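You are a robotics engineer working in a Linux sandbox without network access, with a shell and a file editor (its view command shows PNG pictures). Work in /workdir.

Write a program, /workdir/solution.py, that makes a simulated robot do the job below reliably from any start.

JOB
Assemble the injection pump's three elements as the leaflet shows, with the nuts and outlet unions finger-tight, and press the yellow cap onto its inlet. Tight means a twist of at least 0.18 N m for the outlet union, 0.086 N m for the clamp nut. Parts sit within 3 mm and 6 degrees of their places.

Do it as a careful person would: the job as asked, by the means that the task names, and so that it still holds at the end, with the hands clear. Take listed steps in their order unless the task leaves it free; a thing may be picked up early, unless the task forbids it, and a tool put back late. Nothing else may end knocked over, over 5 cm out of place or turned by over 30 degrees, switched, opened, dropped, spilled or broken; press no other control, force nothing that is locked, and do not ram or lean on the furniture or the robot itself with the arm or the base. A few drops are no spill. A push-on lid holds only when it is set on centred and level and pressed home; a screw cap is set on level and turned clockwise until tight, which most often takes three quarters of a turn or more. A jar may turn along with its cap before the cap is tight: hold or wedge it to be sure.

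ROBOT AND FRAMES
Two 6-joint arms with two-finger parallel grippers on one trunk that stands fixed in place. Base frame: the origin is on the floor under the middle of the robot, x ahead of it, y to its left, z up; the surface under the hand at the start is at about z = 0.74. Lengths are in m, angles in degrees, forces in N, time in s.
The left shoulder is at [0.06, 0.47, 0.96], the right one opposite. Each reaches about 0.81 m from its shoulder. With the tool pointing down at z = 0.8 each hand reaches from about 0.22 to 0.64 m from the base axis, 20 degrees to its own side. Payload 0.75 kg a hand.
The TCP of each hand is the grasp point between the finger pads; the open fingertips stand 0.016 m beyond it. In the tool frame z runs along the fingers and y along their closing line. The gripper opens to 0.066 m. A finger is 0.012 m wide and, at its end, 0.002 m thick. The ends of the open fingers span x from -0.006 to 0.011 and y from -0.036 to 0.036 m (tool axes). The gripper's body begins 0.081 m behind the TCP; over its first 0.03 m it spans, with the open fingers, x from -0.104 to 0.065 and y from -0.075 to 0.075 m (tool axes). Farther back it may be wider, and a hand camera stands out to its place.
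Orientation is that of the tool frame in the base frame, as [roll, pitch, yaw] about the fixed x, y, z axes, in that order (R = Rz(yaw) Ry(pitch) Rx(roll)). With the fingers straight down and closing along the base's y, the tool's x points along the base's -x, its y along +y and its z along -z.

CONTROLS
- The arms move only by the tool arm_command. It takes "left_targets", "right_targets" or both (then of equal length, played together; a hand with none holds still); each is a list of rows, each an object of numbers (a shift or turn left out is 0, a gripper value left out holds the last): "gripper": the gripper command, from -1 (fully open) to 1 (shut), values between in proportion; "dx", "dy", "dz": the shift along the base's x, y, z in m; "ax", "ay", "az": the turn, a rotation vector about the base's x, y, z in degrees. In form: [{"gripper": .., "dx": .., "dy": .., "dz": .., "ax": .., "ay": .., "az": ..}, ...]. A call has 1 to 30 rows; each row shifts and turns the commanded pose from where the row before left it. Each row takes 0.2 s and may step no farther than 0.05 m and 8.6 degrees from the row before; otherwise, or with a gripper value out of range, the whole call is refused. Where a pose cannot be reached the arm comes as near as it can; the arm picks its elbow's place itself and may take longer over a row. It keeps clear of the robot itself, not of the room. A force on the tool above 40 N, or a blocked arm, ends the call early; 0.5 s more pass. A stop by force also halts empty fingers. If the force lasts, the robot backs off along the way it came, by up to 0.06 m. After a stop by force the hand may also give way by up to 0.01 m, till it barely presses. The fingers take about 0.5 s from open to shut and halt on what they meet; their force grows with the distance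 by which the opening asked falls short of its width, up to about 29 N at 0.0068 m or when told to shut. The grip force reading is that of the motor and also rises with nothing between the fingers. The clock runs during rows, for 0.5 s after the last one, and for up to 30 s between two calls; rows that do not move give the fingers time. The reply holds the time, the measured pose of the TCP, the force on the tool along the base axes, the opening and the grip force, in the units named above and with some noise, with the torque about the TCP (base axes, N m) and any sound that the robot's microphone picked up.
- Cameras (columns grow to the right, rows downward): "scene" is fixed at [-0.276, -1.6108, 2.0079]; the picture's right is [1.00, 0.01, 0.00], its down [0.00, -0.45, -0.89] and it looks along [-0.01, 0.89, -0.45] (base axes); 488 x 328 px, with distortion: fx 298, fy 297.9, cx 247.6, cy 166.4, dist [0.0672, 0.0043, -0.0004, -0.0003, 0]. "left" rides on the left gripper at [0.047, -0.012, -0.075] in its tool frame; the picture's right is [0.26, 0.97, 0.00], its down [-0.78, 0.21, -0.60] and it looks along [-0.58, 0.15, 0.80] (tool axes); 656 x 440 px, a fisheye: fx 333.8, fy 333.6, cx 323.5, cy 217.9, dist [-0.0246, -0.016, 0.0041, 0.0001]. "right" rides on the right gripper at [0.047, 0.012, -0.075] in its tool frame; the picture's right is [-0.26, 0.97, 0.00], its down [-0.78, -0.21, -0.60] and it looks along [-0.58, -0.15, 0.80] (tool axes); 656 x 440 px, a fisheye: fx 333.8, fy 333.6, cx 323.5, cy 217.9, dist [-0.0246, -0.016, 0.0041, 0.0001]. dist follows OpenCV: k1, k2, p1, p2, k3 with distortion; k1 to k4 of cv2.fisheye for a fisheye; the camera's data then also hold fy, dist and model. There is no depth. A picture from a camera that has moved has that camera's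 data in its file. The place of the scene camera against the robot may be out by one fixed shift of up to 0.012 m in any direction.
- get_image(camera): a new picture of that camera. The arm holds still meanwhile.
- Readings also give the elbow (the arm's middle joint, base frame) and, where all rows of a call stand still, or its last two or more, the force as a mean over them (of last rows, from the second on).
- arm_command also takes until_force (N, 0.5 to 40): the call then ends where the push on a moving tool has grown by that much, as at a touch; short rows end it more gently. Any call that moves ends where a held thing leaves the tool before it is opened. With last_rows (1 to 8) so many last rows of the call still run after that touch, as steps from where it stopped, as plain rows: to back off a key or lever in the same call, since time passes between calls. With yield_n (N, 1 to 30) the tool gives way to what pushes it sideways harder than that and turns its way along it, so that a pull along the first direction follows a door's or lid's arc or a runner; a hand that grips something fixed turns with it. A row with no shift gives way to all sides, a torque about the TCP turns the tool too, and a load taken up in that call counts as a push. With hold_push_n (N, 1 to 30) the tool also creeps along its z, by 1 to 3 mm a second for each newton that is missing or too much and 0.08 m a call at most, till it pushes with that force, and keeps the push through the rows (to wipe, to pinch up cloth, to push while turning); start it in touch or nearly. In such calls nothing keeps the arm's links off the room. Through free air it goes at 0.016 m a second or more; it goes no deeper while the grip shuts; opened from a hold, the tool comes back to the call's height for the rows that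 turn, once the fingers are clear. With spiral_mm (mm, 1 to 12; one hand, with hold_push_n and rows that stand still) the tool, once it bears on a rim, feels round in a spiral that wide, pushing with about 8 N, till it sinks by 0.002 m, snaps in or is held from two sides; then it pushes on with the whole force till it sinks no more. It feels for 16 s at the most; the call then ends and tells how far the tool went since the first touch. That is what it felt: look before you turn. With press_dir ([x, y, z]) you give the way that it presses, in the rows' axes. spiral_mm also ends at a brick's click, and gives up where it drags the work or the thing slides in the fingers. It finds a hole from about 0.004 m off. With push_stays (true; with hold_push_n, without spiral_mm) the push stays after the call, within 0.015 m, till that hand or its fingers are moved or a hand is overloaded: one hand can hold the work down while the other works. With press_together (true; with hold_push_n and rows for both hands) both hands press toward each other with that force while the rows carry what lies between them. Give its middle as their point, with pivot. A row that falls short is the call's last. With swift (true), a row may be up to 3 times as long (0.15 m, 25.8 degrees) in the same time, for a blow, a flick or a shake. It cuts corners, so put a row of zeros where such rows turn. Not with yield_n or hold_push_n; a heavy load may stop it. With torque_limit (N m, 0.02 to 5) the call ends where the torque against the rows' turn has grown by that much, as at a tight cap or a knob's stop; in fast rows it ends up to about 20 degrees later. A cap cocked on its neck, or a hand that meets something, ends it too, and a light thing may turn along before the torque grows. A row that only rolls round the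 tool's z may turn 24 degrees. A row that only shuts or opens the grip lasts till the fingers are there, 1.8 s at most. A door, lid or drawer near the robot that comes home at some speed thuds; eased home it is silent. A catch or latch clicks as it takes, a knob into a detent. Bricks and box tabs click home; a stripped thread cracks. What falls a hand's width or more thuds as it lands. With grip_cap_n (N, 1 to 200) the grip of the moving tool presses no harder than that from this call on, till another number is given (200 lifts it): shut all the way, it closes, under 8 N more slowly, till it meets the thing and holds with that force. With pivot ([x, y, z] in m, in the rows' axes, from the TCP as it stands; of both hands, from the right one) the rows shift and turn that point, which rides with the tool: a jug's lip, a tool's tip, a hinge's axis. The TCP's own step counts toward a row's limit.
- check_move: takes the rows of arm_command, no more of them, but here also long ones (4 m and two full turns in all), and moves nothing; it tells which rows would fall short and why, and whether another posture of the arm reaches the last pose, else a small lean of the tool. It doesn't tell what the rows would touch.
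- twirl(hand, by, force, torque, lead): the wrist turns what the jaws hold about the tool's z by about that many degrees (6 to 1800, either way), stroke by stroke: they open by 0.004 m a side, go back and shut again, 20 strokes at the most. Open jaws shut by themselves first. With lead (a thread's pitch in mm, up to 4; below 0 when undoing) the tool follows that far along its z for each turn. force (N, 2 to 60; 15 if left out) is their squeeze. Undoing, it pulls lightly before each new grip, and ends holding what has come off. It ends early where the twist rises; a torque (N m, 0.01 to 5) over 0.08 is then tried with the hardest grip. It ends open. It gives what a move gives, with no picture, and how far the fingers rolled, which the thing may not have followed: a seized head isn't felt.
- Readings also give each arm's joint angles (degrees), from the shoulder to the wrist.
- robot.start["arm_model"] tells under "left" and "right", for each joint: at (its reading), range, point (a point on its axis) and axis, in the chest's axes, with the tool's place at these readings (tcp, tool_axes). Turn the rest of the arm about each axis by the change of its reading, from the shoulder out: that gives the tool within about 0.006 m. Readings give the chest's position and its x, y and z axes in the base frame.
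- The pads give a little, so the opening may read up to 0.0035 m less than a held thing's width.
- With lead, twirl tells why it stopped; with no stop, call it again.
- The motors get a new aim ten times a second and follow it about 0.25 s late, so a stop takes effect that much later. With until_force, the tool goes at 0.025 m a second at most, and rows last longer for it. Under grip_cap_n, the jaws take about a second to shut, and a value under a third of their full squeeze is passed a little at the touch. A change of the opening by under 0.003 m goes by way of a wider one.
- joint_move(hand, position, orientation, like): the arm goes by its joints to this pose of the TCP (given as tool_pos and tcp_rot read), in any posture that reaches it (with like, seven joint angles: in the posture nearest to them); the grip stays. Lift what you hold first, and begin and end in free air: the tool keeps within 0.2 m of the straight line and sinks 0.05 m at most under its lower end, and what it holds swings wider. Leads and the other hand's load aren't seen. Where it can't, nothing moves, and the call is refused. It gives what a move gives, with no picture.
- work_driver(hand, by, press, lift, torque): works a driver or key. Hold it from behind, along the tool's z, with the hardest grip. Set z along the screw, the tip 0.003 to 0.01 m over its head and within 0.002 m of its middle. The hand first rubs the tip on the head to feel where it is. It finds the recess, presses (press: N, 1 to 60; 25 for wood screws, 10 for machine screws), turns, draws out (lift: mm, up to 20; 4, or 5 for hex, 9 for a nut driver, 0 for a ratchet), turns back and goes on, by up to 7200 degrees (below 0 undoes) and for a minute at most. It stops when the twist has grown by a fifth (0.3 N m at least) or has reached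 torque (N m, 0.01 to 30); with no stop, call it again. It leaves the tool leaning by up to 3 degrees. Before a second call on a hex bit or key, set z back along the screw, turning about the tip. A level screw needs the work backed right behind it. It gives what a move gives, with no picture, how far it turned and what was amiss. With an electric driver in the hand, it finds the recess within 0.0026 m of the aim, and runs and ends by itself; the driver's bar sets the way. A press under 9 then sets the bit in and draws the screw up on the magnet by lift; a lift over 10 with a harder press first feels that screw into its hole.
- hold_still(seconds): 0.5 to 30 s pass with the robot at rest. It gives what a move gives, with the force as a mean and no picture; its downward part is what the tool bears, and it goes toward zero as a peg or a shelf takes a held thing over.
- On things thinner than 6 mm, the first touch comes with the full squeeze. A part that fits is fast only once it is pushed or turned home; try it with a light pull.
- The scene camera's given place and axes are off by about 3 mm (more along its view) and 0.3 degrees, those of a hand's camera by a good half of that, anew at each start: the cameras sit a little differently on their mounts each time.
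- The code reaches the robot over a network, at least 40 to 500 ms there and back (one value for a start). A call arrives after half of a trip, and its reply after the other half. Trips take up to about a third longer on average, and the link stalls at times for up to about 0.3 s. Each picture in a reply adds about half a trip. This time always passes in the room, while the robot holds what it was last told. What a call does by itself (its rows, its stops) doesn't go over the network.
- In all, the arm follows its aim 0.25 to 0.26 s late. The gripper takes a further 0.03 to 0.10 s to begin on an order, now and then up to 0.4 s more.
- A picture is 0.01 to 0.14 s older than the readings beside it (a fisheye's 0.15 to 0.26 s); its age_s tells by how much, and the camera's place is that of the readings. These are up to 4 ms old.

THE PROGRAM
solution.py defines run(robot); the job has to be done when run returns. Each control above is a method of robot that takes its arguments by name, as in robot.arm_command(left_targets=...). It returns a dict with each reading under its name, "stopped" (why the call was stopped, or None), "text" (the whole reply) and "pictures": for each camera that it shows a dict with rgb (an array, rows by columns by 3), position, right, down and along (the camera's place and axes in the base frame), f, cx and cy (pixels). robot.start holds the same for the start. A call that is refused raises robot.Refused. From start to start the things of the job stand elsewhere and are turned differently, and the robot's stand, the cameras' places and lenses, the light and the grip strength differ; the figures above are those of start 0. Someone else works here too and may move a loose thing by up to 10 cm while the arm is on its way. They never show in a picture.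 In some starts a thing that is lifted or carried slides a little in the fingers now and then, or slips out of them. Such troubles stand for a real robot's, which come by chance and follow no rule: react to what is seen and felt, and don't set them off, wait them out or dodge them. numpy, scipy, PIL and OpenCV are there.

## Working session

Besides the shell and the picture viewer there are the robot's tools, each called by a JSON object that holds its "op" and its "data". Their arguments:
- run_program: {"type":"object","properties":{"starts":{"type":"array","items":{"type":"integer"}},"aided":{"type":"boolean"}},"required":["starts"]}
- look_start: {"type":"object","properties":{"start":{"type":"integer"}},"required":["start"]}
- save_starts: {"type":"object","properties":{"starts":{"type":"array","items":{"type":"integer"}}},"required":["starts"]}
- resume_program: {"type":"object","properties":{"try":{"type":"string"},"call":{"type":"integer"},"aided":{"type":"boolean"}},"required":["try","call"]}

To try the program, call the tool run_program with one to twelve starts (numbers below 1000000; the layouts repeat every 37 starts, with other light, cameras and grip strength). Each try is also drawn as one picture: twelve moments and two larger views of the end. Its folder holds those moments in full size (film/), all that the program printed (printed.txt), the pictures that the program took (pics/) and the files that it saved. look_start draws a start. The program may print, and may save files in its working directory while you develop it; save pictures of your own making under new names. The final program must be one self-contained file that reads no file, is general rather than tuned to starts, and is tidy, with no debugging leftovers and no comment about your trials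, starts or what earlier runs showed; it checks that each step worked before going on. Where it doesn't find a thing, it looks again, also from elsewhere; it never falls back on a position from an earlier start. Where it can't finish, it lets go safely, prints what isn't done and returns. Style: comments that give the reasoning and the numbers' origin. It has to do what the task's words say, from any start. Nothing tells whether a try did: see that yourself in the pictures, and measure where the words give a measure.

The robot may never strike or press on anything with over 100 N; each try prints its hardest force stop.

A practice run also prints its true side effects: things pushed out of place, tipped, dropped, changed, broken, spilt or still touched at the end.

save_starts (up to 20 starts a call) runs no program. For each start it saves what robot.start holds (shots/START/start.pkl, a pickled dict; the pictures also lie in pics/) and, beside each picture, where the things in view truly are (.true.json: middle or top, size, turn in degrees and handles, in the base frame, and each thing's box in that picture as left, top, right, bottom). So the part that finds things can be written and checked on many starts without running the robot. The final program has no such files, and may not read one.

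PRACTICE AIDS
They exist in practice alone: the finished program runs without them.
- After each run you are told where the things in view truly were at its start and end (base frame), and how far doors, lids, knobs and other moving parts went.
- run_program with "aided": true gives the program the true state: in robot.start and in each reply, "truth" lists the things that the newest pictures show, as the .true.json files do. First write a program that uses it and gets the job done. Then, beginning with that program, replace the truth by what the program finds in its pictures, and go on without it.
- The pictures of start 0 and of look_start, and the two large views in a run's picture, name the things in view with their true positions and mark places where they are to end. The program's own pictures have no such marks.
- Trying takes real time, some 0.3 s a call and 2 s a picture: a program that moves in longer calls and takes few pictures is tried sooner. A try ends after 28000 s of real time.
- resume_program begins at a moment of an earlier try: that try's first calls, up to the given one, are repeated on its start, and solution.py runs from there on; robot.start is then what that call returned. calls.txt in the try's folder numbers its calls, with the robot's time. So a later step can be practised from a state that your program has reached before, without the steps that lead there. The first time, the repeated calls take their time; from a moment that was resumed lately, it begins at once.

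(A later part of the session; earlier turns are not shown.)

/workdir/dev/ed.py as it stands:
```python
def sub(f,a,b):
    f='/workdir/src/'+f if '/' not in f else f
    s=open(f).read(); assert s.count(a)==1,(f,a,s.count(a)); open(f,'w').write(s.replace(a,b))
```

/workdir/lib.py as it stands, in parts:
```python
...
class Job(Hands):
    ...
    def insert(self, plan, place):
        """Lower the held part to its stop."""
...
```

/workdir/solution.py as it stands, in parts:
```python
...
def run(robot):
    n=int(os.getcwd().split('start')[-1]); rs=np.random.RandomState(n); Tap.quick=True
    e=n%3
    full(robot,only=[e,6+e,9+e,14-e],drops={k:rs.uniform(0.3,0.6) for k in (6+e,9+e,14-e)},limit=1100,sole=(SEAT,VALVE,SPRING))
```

```bash
cd /workdir && sed -n 1,700p final.py
```

```text
import collections
import contextlib
import functools
import itertools

import cv2
import numpy as np
from scipy.spatial.transform import Rotation

MM = 0.001
DEG = np.pi / 180
UP = np.array([0.0, 0.0, 1.0])
HANDS = ('left', 'right')


class Trouble(Exception):
    """A step did not work out."""


# ---------------------------------------------------------------- poses and kinematics

def unit(vectors):
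    return vectors / (np.linalg.norm(vectors, axis=-1, keepdims=True) + 1e-12)


def rot_x(a):
    c, s = np.cos(a), np.sin(a)
    return np.array([[1, 0, 0], [0, c, -s], [0, s, c]])


def rot_y(a):
    c, s = np.cos(a), np.sin(a)
    return np.array([[c, 0, s], [0, 1, 0], [-s, 0, c]])


def rot_z(a):
    c, s = np.cos(a), np.sin(a)
    return np.array([[c, -s, 0], [s, c, 0], [0, 0, 1]])


def turn(vector):
    return cv2.Rodrigues(np.array(vector, float))[0]


def turn_of(matrix):
    return Rotation.from_matrix(matrix).as_rotvec()


def pose(place=(0, 0, 0), axes=np.eye(3)):
    out = np.eye(4)
    out[:3, :3], out[:3, 3] = axes, place
    return out


def inverse(p):
    return pose(-p[:3, :3].T @ p[:3, 3], p[:3, :3].T)


def apply(p, points):
    return np.asarray(points) @ p[:3, :3].T + p[:3, 3]


def nudge(p, twist):
    """The pose shifted by twist[:3] and turned about its own origin by twist[3:] (outer axes)."""
    return pose(p[:3, 3] + twist[:3], turn(twist[3:]) @ p[:3, :3])


def gap(p, ref):
    """The twist that nudges ref into p."""
    return np.r_[p[:3, 3] - ref[:3, 3], turn_of(p[:3, :3] @ ref[:3, :3].T)]


def lifted(p, height):
    return pose(p[:3, 3] + height * UP, p[:3, :3])


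def spun(angle):
    """A turn about a body's own z."""
    return pose(axes=rot_z(angle))


def tilt_of(p):
    return np.arccos(np.clip(p[2, 2], -1, 1))


def yaw_of(p):
    return np.arctan2(p[1, 0] - p[0, 1], p[0, 0] + p[1, 1])


def wrap(angle, period=2 * np.pi):
    return (angle + period / 2) % period - period / 2


def eased(count):
    """Shares of a way, up to 1, that begin and end slowly."""
    share = np.arange(1, count + 1) / count
    return share ** 2 * (3 - 2 * share)


def leaning(heading, lean):
    """Tool axes that lean from straight down toward a heading, with the camera underneath."""
    return rot_z(heading) @ rot_y(np.pi - lean)


# Link sizes as robot.start["arm_model"] gives them. The arms mirror each other.
MIRROR = {'left': -1.0, 'right': 1.0}
SHOULDER = {'left': np.array([0.06, 0.47, 0.96]), 'right': np.array([0.06, -0.47, 0.96])}
UPPER_ARM = np.array([0.06, 0.0, 0.3])
FOREARM = 0.3
WRIST_TO_TCP = 0.1997


def chain(hand, q):
    """Tool pose, elbow and wrist centre for six joint angles."""
    m = MIRROR[hand]
    upper = rot_z(m * q[0]) @ rot_y(q[1])
    fore = upper @ rot_y(q[2])
    elbow = SHOULDER[hand] + upper @ UPPER_ARM
    wrist = elbow + FOREARM * fore[:, 2]
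    axes = fore @ rot_z(m * q[3]) @ rot_y(q[4]) @ rot_z(m * q[5])
    return pose(wrist + WRIST_TO_TCP * axes[:, 2], axes), elbow, wrist


def forward(hand, q):
    return chain(hand, q)[0]


def jacobian(hand, q):
    here = forward(hand, q)
    return np.array([gap(forward(hand, q + d), here) for d in np.eye(6) * 1e-5]).T / 1e-5


def backward(hand, tool):
    """Joint angles for a tool pose (elbow up, wrist bent down), or None beyond reach."""
    m = MIRROR[hand]
    w = tool[:3, 3] - WRIST_TO_TCP * tool[:3, 2] - SHOULDER[hand]
    upper, crank = np.linalg.norm(UPPER_ARM), np.arctan2(UPPER_ARM[0], UPPER_ARM[2])
    cosine = (w @ w - upper ** 2 - FOREARM ** 2) / (2 * upper * FOREARM)
    if abs(cosine) > 1:
        return None
    bend, waist = np.arccos(cosine), np.arctan2(w[1], w[0])
    shoulder = (np.arctan2(np.hypot(w[0], w[1]), w[2]) - crank
                - np.arctan2(FOREARM * np.sin(bend), upper + FOREARM * np.cos(bend)))
    r = (rot_z(waist) @ rot_y(shoulder + bend + crank)).T @ tool[:3, :3]
    return np.array([m * waist, shoulder, bend + crank, m * np.arctan2(r[1, 2], r[0, 2]),
                     np.arccos(np.clip(r[2, 2], -1, 1)), m * np.arctan2(r[2, 1], -r[2, 0])])


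def bearing(hand, point):
    """Heading from a shoulder to a point."""
    d = np.asarray(point) - SHOULDER[hand]
    return np.arctan2(d[1], d[0])


def refine_joints(hand, coarse, tool):
    """Joint angles that explain a tool pose read to 0.1 mm, from angles read to 0.1 degree."""
    weight = np.repeat([1 / (0.1 * MM), 1 / (0.06 * DEG)], 3)
    system = np.vstack([jacobian(hand, coarse) * weight[:, None], np.eye(6) / (0.06 * DEG)])
    miss = gap(tool, forward(hand, coarse))
    return coarse + np.linalg.lstsq(system, np.r_[miss * weight, np.zeros(6)], rcond=None)[0]


def read_joints(reply, hand):
    axes = Rotation.from_euler('xyz', reply[hand + '_tcp_rot'], degrees=True).as_matrix()
    coarse = np.radians(np.delete(reply[hand + '_joint angles'], 2))    # the third entry is a dummy
    return refine_joints(hand, coarse, pose(reply[hand + '_tool_pos'], axes))


def read_camera(picture):
    axes = np.array([picture['right'], picture['down'], picture['along']]).T
    return pose(picture['position'], Rotation.from_matrix(axes).as_matrix())


# ---------------------------------------------------------------- shapes and their visible edges

def along_line(a, b, spacing):
    count = int(np.linalg.norm(b - a) / spacing + 0.7)
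    return (a + np.outer(np.arange(count) + 0.5, b - a) / max(count, 1),
            np.tile((b - a) / np.linalg.norm(b - a), (count, 1)))


def along_ring(centre, radius, z, spacing):
    a = np.linspace(0, 2 * np.pi, max(8, int(2 * np.pi * radius / spacing)), endpoint=False)
    c, s = np.cos(a), np.sin(a)
    return np.c_[centre[0] + radius * c, centre[1] + radius * s, z + 0 * a], np.c_[-s, c, 0 * a]


class Prism:
    """An upright round or convex prism, perhaps with round holes. Built in mm, kept in m."""

    def __init__(self, low, high, diameter=None, corners=None, at=(0, 0), holes=(), rims=(True, True), sides=True):
        self.low, self.high, self.at = low * MM, high * MM, np.array(at, float) * MM
        self.radius = None if diameter is None else diameter * MM / 2
        self.corners = None if corners is None else np.array(corners, float) * MM + self.at
        self.holes = [(np.array([x, y]) * MM + self.at, d * MM / 2) for x, y, d in holes]
        self.rims, self.sides = rims, sides     # which of its edges show clearly in pictures
        self.extent = self.radius or np.linalg.norm(self.corners - self.at, axis=1).max()
        if corners is not None:
            self.runs = np.roll(self.corners, -1, 0) - self.corners
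            self.normals = self.runs[:, ::-1] * [1, -1] / np.linalg.norm(self.runs, axis=1)[:, None]
            self.levels = (self.normals * self.corners).sum(1)

    def moved(self, placed, plain=False):
        """A copy for another frame, in which this one's stands upright. A plain copy is only in the way."""
        def flat(points):
            return np.asarray(points) @ placed[:2, :2].T / MM

        return Prism((self.low + placed[2, 3]) / MM, (self.high + placed[2, 3]) / MM,
                     self.radius and 2 * self.radius / MM, None if self.radius else flat(self.corners - self.at),
                     flat(self.at) + placed[:2, 3] / MM,
                     [(*flat(centre - self.at), 2 * radius / MM) for centre, radius in self.holes],
                     (False, False) if plain else self.rims, self.sides and not plain)

    def rim(self, z, spacing):
        if self.radius:
            return [along_ring(self.at, self.radius, z, spacing)]
        return [along_line(np.r_[c, z], np.r_[c + run, z], spacing) for c, run in zip(self.corners, self.runs)]

    def edges(self, eye, spacing):
        """Points and tangents along its rims, creases and outline as seen from eye."""
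        out = []
        for z in itertools.compress((self.low, self.high), self.rims):
            out += self.rim(z, spacing) + [along_ring(centre, radius, z, spacing) for centre, radius in self.holes]
        uprights = []
        if self.sides and self.radius:
            d = eye[:2] - self.at
            if np.linalg.norm(d) > self.radius:
                swing = np.arccos(self.radius / np.linalg.norm(d))
                uprights = [self.at + self.radius * np.array([np.cos(a), np.sin(a)])
                            for a in np.arctan2(d[1], d[0]) + np.array([swing, -swing])]
        elif self.sides:
            facing = self.normals @ eye[:2] > self.levels
            sharp = (self.normals * np.roll(self.normals, 1, 0)).sum(1) < np.cos(40 * DEG)
            uprights = self.corners[(facing != np.roll(facing, 1)) | (facing & sharp)]
        return out + [along_line(np.r_[foot, self.low], np.r_[foot, self.high], spacing) for foot in uprights]

    def hides(self, points, eye, skin=0.15 * MM):
        """Whether it lies between each point and the eye; the skin keeps its own edges in sight."""
        ray = eye - points + 1e-12

        def within(centre, radius):
            d = points[:, :2] - centre
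            a, b = (ray[:, :2] ** 2).sum(1), (d * ray[:, :2]).sum(1)
            root = np.sqrt(np.maximum(b * b - a * ((d * d).sum(1) - radius ** 2), 0))
            return (-b - root) / a, (-b + root) / a

        ends = (np.array([[self.low + skin], [self.high - skin]]) - points[:, 2]) / ray[:, 2]
        enter, leave = np.maximum(ends.min(0), 0), np.minimum(ends.max(0), 1)
        if self.radius:
            first, last = within(self.at, self.radius - skin)
        else:
            rate = ray[:, :2] @ self.normals.T + 1e-15
            cross = (self.levels - skin - points[:, :2] @ self.normals.T) / rate
            first, last = np.where(rate < 0, cross, -9).max(1), np.where(rate > 0, cross, 9).min(1)
        enter, leave = np.maximum(enter, first), np.minimum(leave, last)
        hidden = enter < leave
        for centre, radius in self.holes:
            first, last = within(centre, radius + skin)
            hidden &= (enter < first) | (leave > last)
        return hidden

    def distance(self, points):
        """About how far each point lies outside it (holes left aside)."""
        if self.radius:
            aside = np.linalg.norm(points[..., :2] - self.at, axis=-1) - self.radius
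        else:
            aside = (points[..., :2] @ self.normals.T - self.levels).max(-1)
        beyond = np.maximum(self.low - points[..., 2], points[..., 2] - self.high)
        return np.hypot(np.maximum(aside, 0), np.maximum(beyond, 0)) + np.minimum(np.maximum(aside, beyond), 0)


class Mark:
    """A line drawn on a shape, through corners given in mm. It hides nothing."""

    def __init__(self, corners):
        self.corners = np.array(corners, float) * MM

    def edges(self, eye, spacing):
        return [along_line(a, b, spacing) for a, b in zip(self.corners, self.corners[1:])]

    def hides(self, points, eye):
        return np.zeros(len(points), bool)

    def distance(self, points):
        return np.full(points.shape[:-1], np.inf)


class Wire(Mark):
    """A wire, 1.2 mm thick, through points given in mm."""

    def edges(self, eye, spacing):
        runs = unit(np.gradient(self.corners, axis=0))
        across = unit(np.cross(runs, eye - self.corners))
        return [(self.corners + side * 0.6 * MM * across, runs) for side in (-1, 1)]


def oblong(length, width, radius=0):
    """Corners, anticlockwise, of a rectangle with rounded corners."""
    steps = np.linspace(0, np.pi / 2, 5 if radius else 1)
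    return [(sx * (length / 2 - radius) + radius * np.cos(a + k * np.pi / 2),
             sy * (width / 2 - radius) + radius * np.sin(a + k * np.pi / 2))
            for k, (sx, sy) in enumerate([(1, 1), (-1, 1), (-1, -1), (1, -1)]) for a in steps]


def hexagon(across_flats):
    return [across_flats / np.sqrt(3) * np.array([np.cos(a), np.sin(a)]) for a in np.arange(6) * np.pi / 3]


def hidden_by(prisms, placed, points, eye):
    back = inverse(placed)
    points, eye = apply(back, points), apply(back, eye)
    hidden = np.zeros(len(points), bool)
    for prism in prisms:
        hidden |= prism.hides(points, eye)
    return hidden


def visible_edges(prisms, eye, spacing):
    """Edge points and tangents, in the shape's own frame, that the shape itself leaves in sight."""
    pieces = [piece for prism in prisms for piece in prism.edges(eye, spacing)]
    points, tangents = (np.vstack(column) for column in zip(*pieces))
    seen = ~hidden_by(prisms, np.eye(4), points, eye)
    return points[seen], tangents[seen]


def lozenge(middle, end, reach):
    """Outline round a middle circle and two smaller ones at x = +-reach (diameters)."""
    flank = np.arccos((middle - end) / 2 / reach)
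    half = [(reach + end / 2 * np.cos(a), end / 2 * np.sin(a)) for a in np.linspace(-flank, flank, 9)]
    half += [(middle / 2 * np.cos(a), middle / 2 * np.sin(a)) for a in np.linspace(flank, np.pi - flank, 5)]
    return np.vstack([half, -np.array(half)])


# ---------------------------------------------------------------- pictures

WAYS = 8        # edge directions told apart


class View:
    """A fisheye picture with the camera's pose and the pixels that show the scene."""

    def __init__(self, picture, camera):
        self.picture, self.camera = picture, camera
        self.rgb = picture['rgb']
        self.focal = np.array([picture['f'], picture['fy']])
        self.centre = np.array([picture['cx'], picture['cy']])
        self.bend = np.r_[picture['dist'][::-1], 1.0]
        self.smooth = cv2.GaussianBlur(np.float32(self.rgb), (0, 0), 0.6)
        self.uncover()

    def uncover(self):
        rows, columns = np.indices(self.rgb.shape[:2])
        # The lens circle darkens the corners from about 335 px off the middle.
        self.clear = (np.hypot(columns - self.centre[0], rows - self.centre[1]) < 335).astype(np.uint8)
        self.clear[:3] = self.clear[-3:] = self.clear[:, :3] = self.clear[:, -3:] = 0

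    def pixels(self, local):
        """Pixels of points given in the camera's frame."""
        off = np.hypot(local[..., 0], local[..., 1]) + 1e-12
        angle = np.minimum(np.arctan2(off, local[..., 2]), 1.6)
        return local[..., :2] * (angle * np.polyval(self.bend, angle ** 2) / off)[..., None] * self.focal + self.centre

    def project(self, points):
        return self.pixels(apply(inverse(self.camera), points))

    def rays(self, pixels):
        flat = (np.asarray(pixels) - self.centre) / self.focal
        off = np.linalg.norm(flat, axis=-1) + 1e-12
        angle = off
        for _ in range(6):
            angle = off / np.polyval(self.bend, angle ** 2)
        local = np.concatenate([flat * (np.sin(angle) / off)[..., None], np.cos(angle)[..., None]], -1)
        return local @ self.camera[:3, :3].T

    def on_level(self, pixels, height):
        rays, eye = self.rays(pixels), self.camera[:3, 3]
        return eye + rays * ((height - eye[2]) / np.minimum(rays[..., 2], -1e-3))[..., None]

    @staticmethod
    def sample(image, pixels, how=cv2.INTER_LINEAR):
        flat = np.asarray(pixels, np.float32).reshape(-1, 2)
< truncated lines 382-451 >
...T
    pixels, normals = view.normals(points, tangents)
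    seen = view.shows(pixels)
    for their_prisms, their_pose in others:
        seen[seen] = ~hidden_by(their_prisms, their_pose, points[seen], eye)
    return points[seen], pixels[seen], normals[seen]


def pixel_rates(view, points, normals, origin):
    """How far each edge point moves across its edge (px) per twist of the body about origin."""
    pixels = view.project(points)
    slope = np.stack([((view.project(points + d) - pixels) * normals).sum(1) for d in np.eye(3) * 1e-5], 1) / 1e-5
    return np.hstack([slope, np.cross(points - origin, slope)])


def firmness(contrast):
    """Trust in a colour step, 0 to 1: grain makes steps of up to about 3 grey levels per pixel."""
    return contrast ** 2 / (contrast ** 2 + 6.0 ** 2)


class Fit:
    """A body's pose refined until its edges lie on colour steps in one or more views."""

    def __init__(self, views, prisms, start, prior, others=(), reaches=(5, 3, 2, 2), centre=None):
        """prior is the information (inverse covariance) of the twist away from centre (or start)."""
        self.pose, self.match, self.count, self.information = start, 0.0, 0, np.zeros((6, 6))
        centre = start if centre is None else centre
        bleed = 0.0     # bright sides bleed over dark ones by a part of a pixel
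        for reach in reaches:
            found = []
            for view in views:
                points, pixels, normals = edge_rows(view, prisms, self.pose, others)
                if len(points):
                    found.append([pixel_rates(view, points, normals, self.pose[:3, 3]),
                                  *view.steps(pixels, normals, reach)])
            if not found:
                return
            rates, offsets, contrast, side = (np.vstack(column) for column in zip(*found))
            trust, away, step = firmness(contrast), gap(self.pose, centre), np.zeros(6)
            for spread in np.geomspace(0.6 * reach, max(0.55, 0.2 * reach), 6):
                misses = offsets + bleed * side - (rates @ step)[:, None]
                weights = trust / (1 + (misses / spread) ** 2) ** 2
                best = np.arange(len(rates)), weights.argmax(1)
                rows = np.c_[rates, -side[best]]
                # Errors along one edge go together, so a point counts for less than its own scatter.
                normal = rows.T @ (rows * weights[best][:, None]) / 1.0 ** 2
                pull = rows.T @ (weights[best] * offsets[best]) / 1.0 ** 2
                normal[6, 6] += 1 / 0.3 ** 2
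                whole = normal.copy()
                whole[:6, :6] += prior
                pull[:6] -= prior @ away
                *step, bleed = np.linalg.solve(whole, pull)
                step = np.array(step)
            self.pose = nudge(self.pose, step)
        self.information = normal[:6, :6] - np.outer(normal[:6, 6], normal[6, :6]) / normal[6, 6]
        self.count = len(rates)
        self.match = float((trust * np.exp(-0.5 * (misses / 0.8) ** 2)).max(1).mean())

    def sure(self, match, count):
        return self.match >= match and self.count >= count


def best_fit(views, prisms, starts, prior, others=(), fit=None):
    """The best of the fits from several starts, given with the likeliest first.

    A fit only finds edges within about 1.5 mm of its start. Right ones match by 0.5 to 0.9, wrong ones
    by 0.2 to 0.5, so a later start has to do clearly better, and a match of 0.68 ends the search."""
    for start in starts:
        if fit and fit.sure(0.68, 40):
            break
        rival = Fit(views, prisms, start, prior, others, reaches=(6, 4, 3, 2, 2))
        if not fit or rival.sure(fit.match + 0.03, fit.count / 2) or rival.count > 2 * fit.count:
            fit = rival
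    return fit


def around(placed, steps):
    """A pose, and then its neighbours these steps away."""
    ways = sorted(itertools.product((0, -1, 1), repeat=len(steps)), key=np.count_nonzero)
    return [pose(way @ steps) @ placed for way in ways]


def firm(shift, tilt, spin=None):
    """Information of a pose known to these standard errors; shift may be one per axis."""
    return np.diag(1 / np.r_[np.ones(3) * shift, tilt, tilt, tilt if spin is None else spin] ** 2)


def about(information, axes, lever):
    """Information given in these axes about a point at lever from a body's origin, restated for Fit."""
    move = np.kron(np.eye(2), axes.T)
    move[:3, 3:] = axes.T @ np.cross(np.eye(3), lever).T
    return move.T @ information @ move


# ---------------------------------------------------------------- the gripper, the pump and its parts

FULL_OPENING = 66 * MM
PAD = np.array([3.5, 0, 13]) * MM       # the middle of the fingertips, where they pinch
TABLE = 0.74
PLAIN = dict(rims=(False, False), sides=False)      # in the way, but with no sharp edges to go by
TRUNK = [Prism(0, 1000, corners=oblong(370, 1400), **PLAIN)]    # check_move lets the gripper come no nearer


def finger_edges(width):
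    """The two long edges and the end of each finger's inner face, in the tool frame."""
    edges = [[(9.2, 3.8, 12.3), (13.9, 13.8, -10.9)], [(-3.4, 0.4, 11.4), (-20.5, 5.1, -36.3)],
             [(1.4, -0.1, 16.4), (6.1, 0, 16.7)]]
    return [Mark((np.array(edge) + [0, width / MM / 2, 0]) * [1, side, 1]) for edge in edges for side in (-1, 1)]


def finger_hulls(width):
    """Convex pieces of both fingers in the tool frame, as the hand cameras show them."""
    blade = [(x, y, 14.7) for x in (-1.2, 8.7) for y in (0.3, 1.6)]
    blade += [(18.5, 5.5, -33), (18.5, 24.5, -33), (-22, 6.5, -42), (-22, 27, -42)]
    blade += [(x, y, -58) for x in (-27, 18) for y in (8.2, 27)]
    knuckle = [(16.5 + 10 * np.cos(a), y, -48 + 10 * np.sin(a)) for a in np.arange(12) * np.pi / 6 for y in (7, 28)]
    root = list(itertools.product((-22, 20), (8.5, 29), (-56, -82)))
    return [(np.array(piece) * MM + [0, width / 2, 0]) * [1, side, 1]
            for piece in (blade, knuckle, root) for side in (-1, 1)]


@functools.lru_cache
def gripper_points(opening):
    """Points all over the gripper's edges in the tool frame, to test for room."""
    boxes = [((-22, 22), (-75, 75), (-103, -78)),       # rail
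             ((35, 66), (-28, 28), (-105, -72)),        # hand camera, on either hand
             ((-125, -40), (-25, 25), (-145, -92)),     # housing on the other side
             ((-42, 25), (-30, 30), (-200, -103))]      # wrist
    hulls = finger_hulls(opening) + [np.array(list(itertools.product(*box))) * MM for box in boxes]
    points = np.vstack([np.linspace(a, b, int(np.linalg.norm(b - a) / (7 * MM)) + 2)
                        for hull in hulls for a, b in itertools.combinations(hull, 2)])
    cells = points / np.where(points[:, 2:] > -25 * MM, 3 * MM, 12 * MM)
    return points[np.unique(np.round(cells), axis=0, return_index=True)[1]]


# The pump's frame lies in the middle of its top face, with y along the row of elements.
ELEMENTS = (-50, 0, 50)
STUDS = (-90, 90)
PUMP_HEIGHT = 124 * MM
INLET = (-58, 72)
PUMP_BODY = [Prism(-124, -114, corners=oblong(146, 306), at=(-5.5, -17.5), **PLAIN),
             *[Prism(-114, -108, 19, at=bolt, **PLAIN) for bolt in itertools.product((-65.5, 54.5), (-159, 123))],
             Prism(-116, -8, corners=oblong(70, 208), **PLAIN),
             Prism(-116, -42, corners=oblong(86, 208), **PLAIN),
             Prism(-116, -14, corners=oblong(88, 55), at=(0, -131.5), **PLAIN),
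             Prism(-95, -55, corners=oblong(50, 40), at=(-60, -22), **PLAIN),
             Prism(-100, -50, corners=oblong(50, 18), at=(0, 113), **PLAIN),
             Prism(-86, -64, corners=oblong(22, 24), at=(0, 134), **PLAIN)]
PUMP = [Prism(-20, 0, corners=oblong(63.1, 204.3, 5.3), holes=[(0, y, 25) for y in ELEMENTS],
              rims=(False, True), sides=False),
        *[Prism(0, 7.7, 17.7, at=(0, y)) for y in STUDS],
        *[Prism(7.7, 27.2, 7.6, at=(0, y)) for y in STUDS],
        *[Prism(0, 6, 5.8, at=(x, y), rims=(False, False)) for x in (-21, 21) for y in ELEMENTS],
        Mark([(-35.4, y, z) for y, z in ((47.5, -8.4), (-91.2, -8.4), (-91.2, -36.9), (47.5, -36.9), (47.5, -8.4))]),
        Mark([(-35.4, y, z) for y, z in ((13.1, -13.3), (-57.1, -13.3), (-57.1, -33.3), (13.1, -33.3), (13.1, -13.3))]),
        Prism(-3, -2, 11.5, at=INLET, holes=[(0, 0, 5.5)], rims=(False, True), sides=False),
        Prism(-16.4, -3, 13.8, at=INLET, rims=(False, False)),
        Prism(-22, -16.4, corners=np.fliplr(hexagon(18.8))[::-1], at=INLET),
        Prism(-50, -22, 26, at=INLET, **PLAIN),
        *PUMP_BODY]


class Kind:
    """A kind of part: its shape, how it rests and where it is gripped. Given in mm and degrees.

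    holds: heights above its foot at which the pads can hold it, each with its width there.
    look: ranges of its warmth and brightness, see tint.
    rest: the height of its foot above the table as it is laid out, upright and perhaps in a holder.
    falls: the tilts with which it can come to rest on the bare table, on its side first.
    period: the turn after which it looks the same; 0 if it is round.
    sign: what to look for while its turn is unknown."""

    def __init__(self, name, count, shape, holds, look, falls, rest=0, mass=0.02, period=0, holder=(), sign=None):
        self.name, self.count, self.shape, self.sign, self.holder = name, count, shape, sign or shape, list(holder)
        self.holds, self.look, self.mass, self.period = np.array(holds) * MM, np.array(look), mass, period * DEG
        self.grip, self.width = self.holds[0]       # the hold by which it is fitted
        self.keyed = period == 180                  # whether its turn matters on the pump
        self.height = max(prism.high for prism in shape)
        # Turns from which to start fits, so that one is near enough. A long plate's turn is never in doubt.
        self.turns = wrap(np.arange(0, period * (self.height > 8 * MM) or 1, 20), period or 1) * DEG
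        self.radius = max(prism.extent for prism in shape)
        self.points = np.vstack([points for prism in shape for z in (prism.low, prism.high)
                                 for points, _ in prism.rim(z, 4 * MM)])
        self.stances = [pose(rest * MM * UP)] + [self.stance(tilt * DEG) for tilt in falls]

    def stance(self, tilt):
        """Its pose when it rests on level zero with this tilt. A flat part rests on its long edge."""
        tilted = pose(axes=rot_x(tilt) if self.height > self.radius else rot_y(tilt))
        return lifted(tilted, -apply(tilted, self.points)[:, 2].min())


TOP, LOW, BARE = dict(rims=(False, True)), dict(rims=(True, False)), dict(rims=(False, False))
BARREL = Kind('barrel', 3, [Prism(0, 35, 22, **BARE),
                            Prism(35, 43, corners=lozenge(32, 15, 21), holes=[(x, 0, 6.8) for x in (-21, 21)]),
                            Prism(43, 60, 30, holes=[(0, 0, 22.4)], **TOP)],
              holds=[(54, 30), (8, 22)], look=((-1, 0.5), (-3, -0.25)), falls=(82, 0, 180), rest=6, mass=0.22, period=180,
              holder=[Prism(-6, 24, corners=oblong(45, 58), **PLAIN)],
              sign=[Prism(0, 35, 22, **LOW), Prism(35, 43, 32, **PLAIN), Prism(43, 60, 30, holes=[(0, 0, 22.4)], **TOP)])
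PLATE = Kind('clamp plate', 1, [Prism(0, 6, corners=oblong(43.5, 203.5, 7.4),
                                      holes=[(0, y, 33.6) for y in ELEMENTS] + [(0, y, 11) for y in STUDS])],
             holds=[(0, 44)], look=((-1, 2), (-1, 1)), falls=(0, 27), rest=16, mass=0.3, period=180,
             holder=[Prism(-16, -12, corners=oblong(36, 170), **PLAIN),
                     *[Prism(-12, -1, corners=oblong(36, 10), at=(0, y), **PLAIN) for y in (-72.5, 72.5)]],
             sign=[Prism(0, 6, 60, holes=[(0, 0, 33.6)], **TOP)])
NUT = Kind('clamp nut', 2, [Prism(0, 1.9, 18.3), Prism(1.9, 10.6, corners=hexagon(13.5), holes=[(0, 0, 8.8)])],
           holds=[(10.6, 13.5), (1, 18)], look=((-0.2, 0.35), (-0.4, 0.5)), falls=(104, 180), period=60)
SEAT = Kind('valve seat', 3, [Prism(0.3, 1, 21.7, holes=[(0, 0, 7.2)], **LOW), Prism(1, 5.7, 21.7, **TOP),
                              Prism(5.7, 21.8, 14.7, holes=[(0, 0, 9.7)])],
            holds=[(20, 15), (2, 22)], look=((-0.2, 0.35), (-0.4, 0.5)), falls=(102, 180))
VALVE = Kind('delivery valve', 3, [Prism(1.2, 14.2, 6.9, **LOW), Prism(14.2, 21, 11.1), Prism(21, 26.3, 6.1, **TOP)],
             holds=[(20.5, 12)], look=((-0.2, 0.55), (-0.4, 1)), falls=(79, 0), rest=6,
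             holder=[Prism(-6, 10, corners=oblong(28, 36), **PLAIN)])
SPRING = Kind('delivery spring', 3, [Prism(0.7, 17.3, 10.7, holes=[(0, 0, 10)])],
              holds=[(15.5, 12)], look=((-0.2, 0.9), (-2, -0.35)), falls=(90, 0), rest=6)
# The spring from close up: four open coils between two flat ones.
COILS = Wire([rot_z(2 * np.pi * turns) @ [4.9, 0, np.interp(turns, (0, 1, 5, 6), (1, 1.5, 16.5, 17))]
              for turns in np.arange(0, 6, 0.05)])
UNION = Kind('outlet union', 3, [Prism(0.4, 8.3, 21.8, **LOW), Prism(8.3, 29.8, corners=hexagon(26)),
                                 Prism(29.8, 42.1, 21.8), Prism(42.1, 57, 13.4, **BARE),
                                 Prism(57, 58, 11.6, holes=[(0, 0, 2.5)], sides=False, **TOP)],
             holds=[(27.5, 26), (38.5, 22), (52, 14), (14, 26)], look=((0.45, 3), (-0.5, 1)), falls=(90, 180),
             mass=0.14, period=60)
CAP = Kind('dust cap', 1, [Prism(0.4, 1, 19.9, holes=[(0, 0, 14.4)], **LOW), Prism(1, 15.6, 19.9, **TOP)],
           holds=[(10, 20), (6, 20)], look=((0.45, 3), (0.05, 1)), falls=(90, 180))
# In the order of search: what is found easily is kept out of the search for the rest.
KINDS = (BARREL, UNION, PLATE, CAP, SEAT, NUT, SPRING, VALVE)


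# ---------------------------------------------------------------- one arm and its camera

# The joints are springs with friction: a joint rests up to BAND to either side of its command plus its
# sag, and creeps toward the middle. Measured with small steps; the load is that of these three masses.
MASSES = (0.8, 0.9, 0.35)       # kg at the elbow, the wrist and the TCP
SAG = np.array([0, 0.156, 0.104, 0, 0.6, 0]) * DEG      # per N m
BAND = np.array([0.13, 0.12, 0.28, 0.11, 0.12, 0.15]) * DEG
BAND_GROWTH = np.array([0, 0.084, 0, 0, 0, 0]) * DEG    # per N m
EMPTY = 3 * MM                  # jaws nearer than this hold nothing


class Arm:
    """One arm: its readings, their calibration, and moves that make up for the joints' friction."""

    def __init__(self, robot, hand):
        self.robot, self.hand = robot, hand
        self.errors = np.zeros(15)      # joint offsets, shift of the shoulder, twist of the gripper
        self.heard = ''                 # sounds since this was last cleared
        self.read(robot.start)
        self.aim = None                 # commanded joint angles, while they are known
        self.read_mount = inverse(forward(hand, self.q)) @ read_camera(robot.start['pictures'][hand])
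        self.mount = self.read_mount    # the camera's true place on the gripper
```

```bash
cd /workdir && python3 - <<'EOF'
import sys
sys.path.insert(0,'dev')
from ed import sub
import subprocess
print(subprocess.run("grep -n -B2 -A2 -E '^.{121,}$' src/*.py",shell=True,capture_output=True,text=True).stdout)
EOF
```

```text
src/26_models.py-101-                            Prism(35, 43, corners=lozenge(32, 15, 21), holes=[(x, 0, 6.8) for x in (-21, 21)]),
src/26_models.py-102-                            Prism(43, 60, 30, holes=[(0, 0, 22.4)], **TOP)],
src/26_models.py:103:              holds=[(54, 30), (8, 22)], look=((-1, 0.5), (-3, -0.25)), falls=(82, 0, 180), rest=6, mass=0.22, period=180,
src/26_models.py-104-              holder=[Prism(-6, 24, corners=oblong(45, 58), **PLAIN)],
src/26_models.py:105:              sign=[Prism(0, 35, 22, **LOW), Prism(35, 43, 32, **PLAIN), Prism(43, 60, 30, holes=[(0, 0, 22.4)], **TOP)])
src/26_models.py-106-PLATE = Kind('clamp plate', 1, [Prism(0, 6, corners=oblong(43.5, 203.5, 7.4),
src/26_models.py-107-                                      holes=[(0, y, 33.6) for y in ELEMENTS] + [(0, y, 11) for y in STUDS])],
--
src/30_arm.py-123-        longest = np.array([40 * MM, 8.5 * DEG, 12 * DEG]) * [1, *[2.4 if options.get('swift') else 1] * 2]
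src/30_arm.py-124-        for aim, self.opening in zip(aims, openings or [self.opening] * len(aims)):
src/30_arm.py:125:            whole = [*np.linalg.norm(gap(forward(self.hand, aim), before).reshape(2, 3), axis=1), np.abs(aim - last).max()]
src/30_arm.py-126-            for last in np.linspace(last, aim, int((whole / longest).max()) + 2)[1:]:
src/30_arm.py-127-                after = forward(self.hand, last)
--
src/40_calib.py-55-        lever = np.eye(6)
src/40_calib.py-56-        lever[:3, 3:] = np.cross(np.eye(3), fit.pose[:3, 3] - view.camera[:3, 3]).T
src/40_calib.py:57:        spread = 2 * np.linalg.inv(fit.information + np.eye(6)) + lever @ np.linalg.inv(firm(0.2 * MM, 0.04 * DEG)) @ lever.T
src/40_calib.py-58-        self.sightings.append([arm, view.q, seen, np.linalg.cholesky(np.linalg.inv(spread)).T, None])
src/40_calib.py-59-
--
src/42_search.py-20-@functools.lru_cache(None)
src/42_search.py-21-def silhouette(kind, slope):
src/42_search.py:22:    """Points about a part's middle, in and just round its silhouette from this slope, and weights that contrast them."""
src/42_search.py-23-    axes, middle = rot_y(-slope), kind.height / 2 * UP
src/42_search.py-24-    points = np.mgrid[0:1, -22:22.1:1.8, -22:22.1:1.8].reshape(3, -1).T * MM @ axes.T
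--
src/50_bench.py-116-            return self.travel(arm, tool, opening)
src/50_bench.py-117-        note('travel short of room', spare / MM) if spare < 0 else None
src/50_bench.py:118:        note('carried', np.array([apply(arm.tool_at(q, arm.errors), arm.held.pose[:3, 3]) for q in path[np.linspace(0, len(path) - 1, 7).astype(int)]]).T.ravel() / MM) if arm.held else None
src/50_bench.py-119-        arm.opening, arm.trim = arm.opening if opening is None else opening, np.zeros(6)
src/50_bench.py-120-        arm.follow(path)
--
src/50_bench.py-161-        # Widely different wrist postures tell the joints' offsets apart.
src/50_bench.py-162-        middle, missed, seen = self.pump[:3, 3], [], 0
src/50_bench.py:163:        for swing, lean, roll in ((0, 35, -35), (28, 44, 0), (-18, 46, -10), (-25, 38, 30), (15, 38, 30), (10, 42, -20)):
src/50_bench.py-164-            tool = facing(middle, bearing(hand, middle) + side * swing * DEG, lean * DEG, side * roll * DEG, 0.215)
src/50_bench.py-165-            if seen < 4 and comfortable(arm.joints_for(tool)):
--
src/50_bench.py-218-                     in scan.candidates(kind, kind.stances if self.first_views else kind.stances[:1], count)]
src/50_bench.py-219-            for rating, part, laid_out in sorted(found, key=lambda entry: -entry[0]):
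src/50_bench.py:220:                note('  candidate', kind.name, rating, self.doubt(part), part.middle / MM, tilt_of(part.pose) / DEG, Truth(views, kind, part.pose, self)) if least else None
src/50_bench.py-221-                if rating > least and kind in self.missing() and scan.claim(part, kind.holder * laid_out):
src/50_bench.py-222-                    note('found', kind.name, rating, part.middle / MM) if least else None
--
src/60_handle.py-44-        """Pick a part up. Gives the plan for the rest of its way."""
src/60_handle.py-45-        arm, part, kind = self.use(plan.arm.hand), plan.part, plan.part.kind
src/60_handle.py:46:        note('fetch', arm.hand, kind.name, plan.merit, np.arccos(-plan.grip[2, 2]) / DEG, heading_of(plan.goal @ plan.grip) / DEG, tilt_of(part.pose) / DEG, tilt_of(plan.goal) / DEG)
src/60_handle.py-47-        self.focus = part.middle
src/60_handle.py-48-        self.misses.append((arm, part.pose @ plan.grip))        # until the jaws have the part
--
src/60_handle.py-102-        drops = np.arange((front @ arm.held.pose)[2, 3] - TABLE - 45 * MM, 0, -15 * MM)
src/60_handle.py-103-        for porch in (lifted(front, -drop) for drop in drops if arm.held.kind in (BARREL, UNION)):
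src/60_handle.py:104:            if all(map(comfortable, map(arm.joints_for, (porch, front)))) and self.room_along(arm, [porch], arm.width) > 20 * MM:
src/60_handle.py-105-                self.travel(arm, porch)
src/60_handle.py-106-                self.travel(arm, front)
--
src/60_handle.py-187-            return lifted(home, level) @ inverse(arm.held.pose)
src/60_handle.py-188-
src/60_handle.py:189:        arm.hone(tool(place.entry + 4 * MM), arm.held.pose[:3, 3], 0.6 * MM, 2 * MM, place.kind.radius * place.kind.keyed)
src/60_handle.py-190-        radii, goal, lowest = [1 * MM, 1.7 * MM, 2.4 * MM], place.entry + 1 * MM, place.stop - 2 * MM
src/60_handle.py-191-        while goal > lowest:
--
src/60_handle.py-212-        kind = place.kind
src/60_handle.py-213-        pump = self.pump_in(view, Part(kind, self.pump @ place.pose))
src/60_handle.py:214:        starts = [pump @ lifted(place.pose, height) @ spun(yaw) for height in np.arange(0, place.entry + 2 * MM, 2.5 * MM)
src/60_handle.py-215-                  for yaw in kind.turns if height < 10 * MM or not (yaw and kind.keyed)]
src/60_handle.py-216-        fit = measure(view, kind, starts, firm([1 * MM, 1 * MM, 1.5 * MM], 2 * DEG, 8 * DEG), [(self.assembly, pump)])
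src/60_handle.py:217:        note('locate', gap(inverse(pump) @ fit.pose, place.pose) * U6, fit.match, fit.count, Truth(view, kind, fit.pose, self))
src/60_handle.py-218-        fit.pose = inverse(pump) @ fit.pose
src/60_handle.py-219-        return fit
--
src/60_handle.py-237-            placed, careful = lifted(plan.goal, max(height, 0) + lift), height < place.pitch / 2
src/60_handle.py-238-            arm.rest()
src/60_handle.py:239:            back = self.swing(arm, placed, plan.grip, wrap(heading_of(arm.tool) - heading_of(placed @ plan.grip)), first)
src/60_handle.py-240-            on = [] if careful else self.swing(arm, placed, plan.grip, first, last)
src/60_handle.py-241-            # The jaws take three rows to open clear of the corners, and three to shut.
--
src/60_handle.py-243-                     [kind.width + 11 * MM] * (len(back) + 3) + [0] * (len(on) + 1), swift=True)
src/60_handle.py-244-            width, high = arm.width, apply(arm.tool, PAD)[2] - apply(placed @ plan.grip, PAD)[2] + lift
src/60_handle.py:245:            note('~', height / MM, arm.width / MM, arm.reply[arm.hand + '_torque'][2], high / MM, lift / MM, Truth(arm, kind, plan.goal, self))
src/60_handle.py-246-            if not 0.85 < width / kind.width < 1.25:
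src/60_handle.py-247-                return False        # the jaws are not on the hexagon
--
src/70_job.py-251-            job.mount(place)
src/70_job.py-252-    except Trouble as trouble:
src/70_job.py:253:        print('Stopped: %s. Not done: %s.' % (trouble, ', '.join(place.name for place in PLACES if place not in job.built)))
src/70_job.py-254-    job.retire()
```

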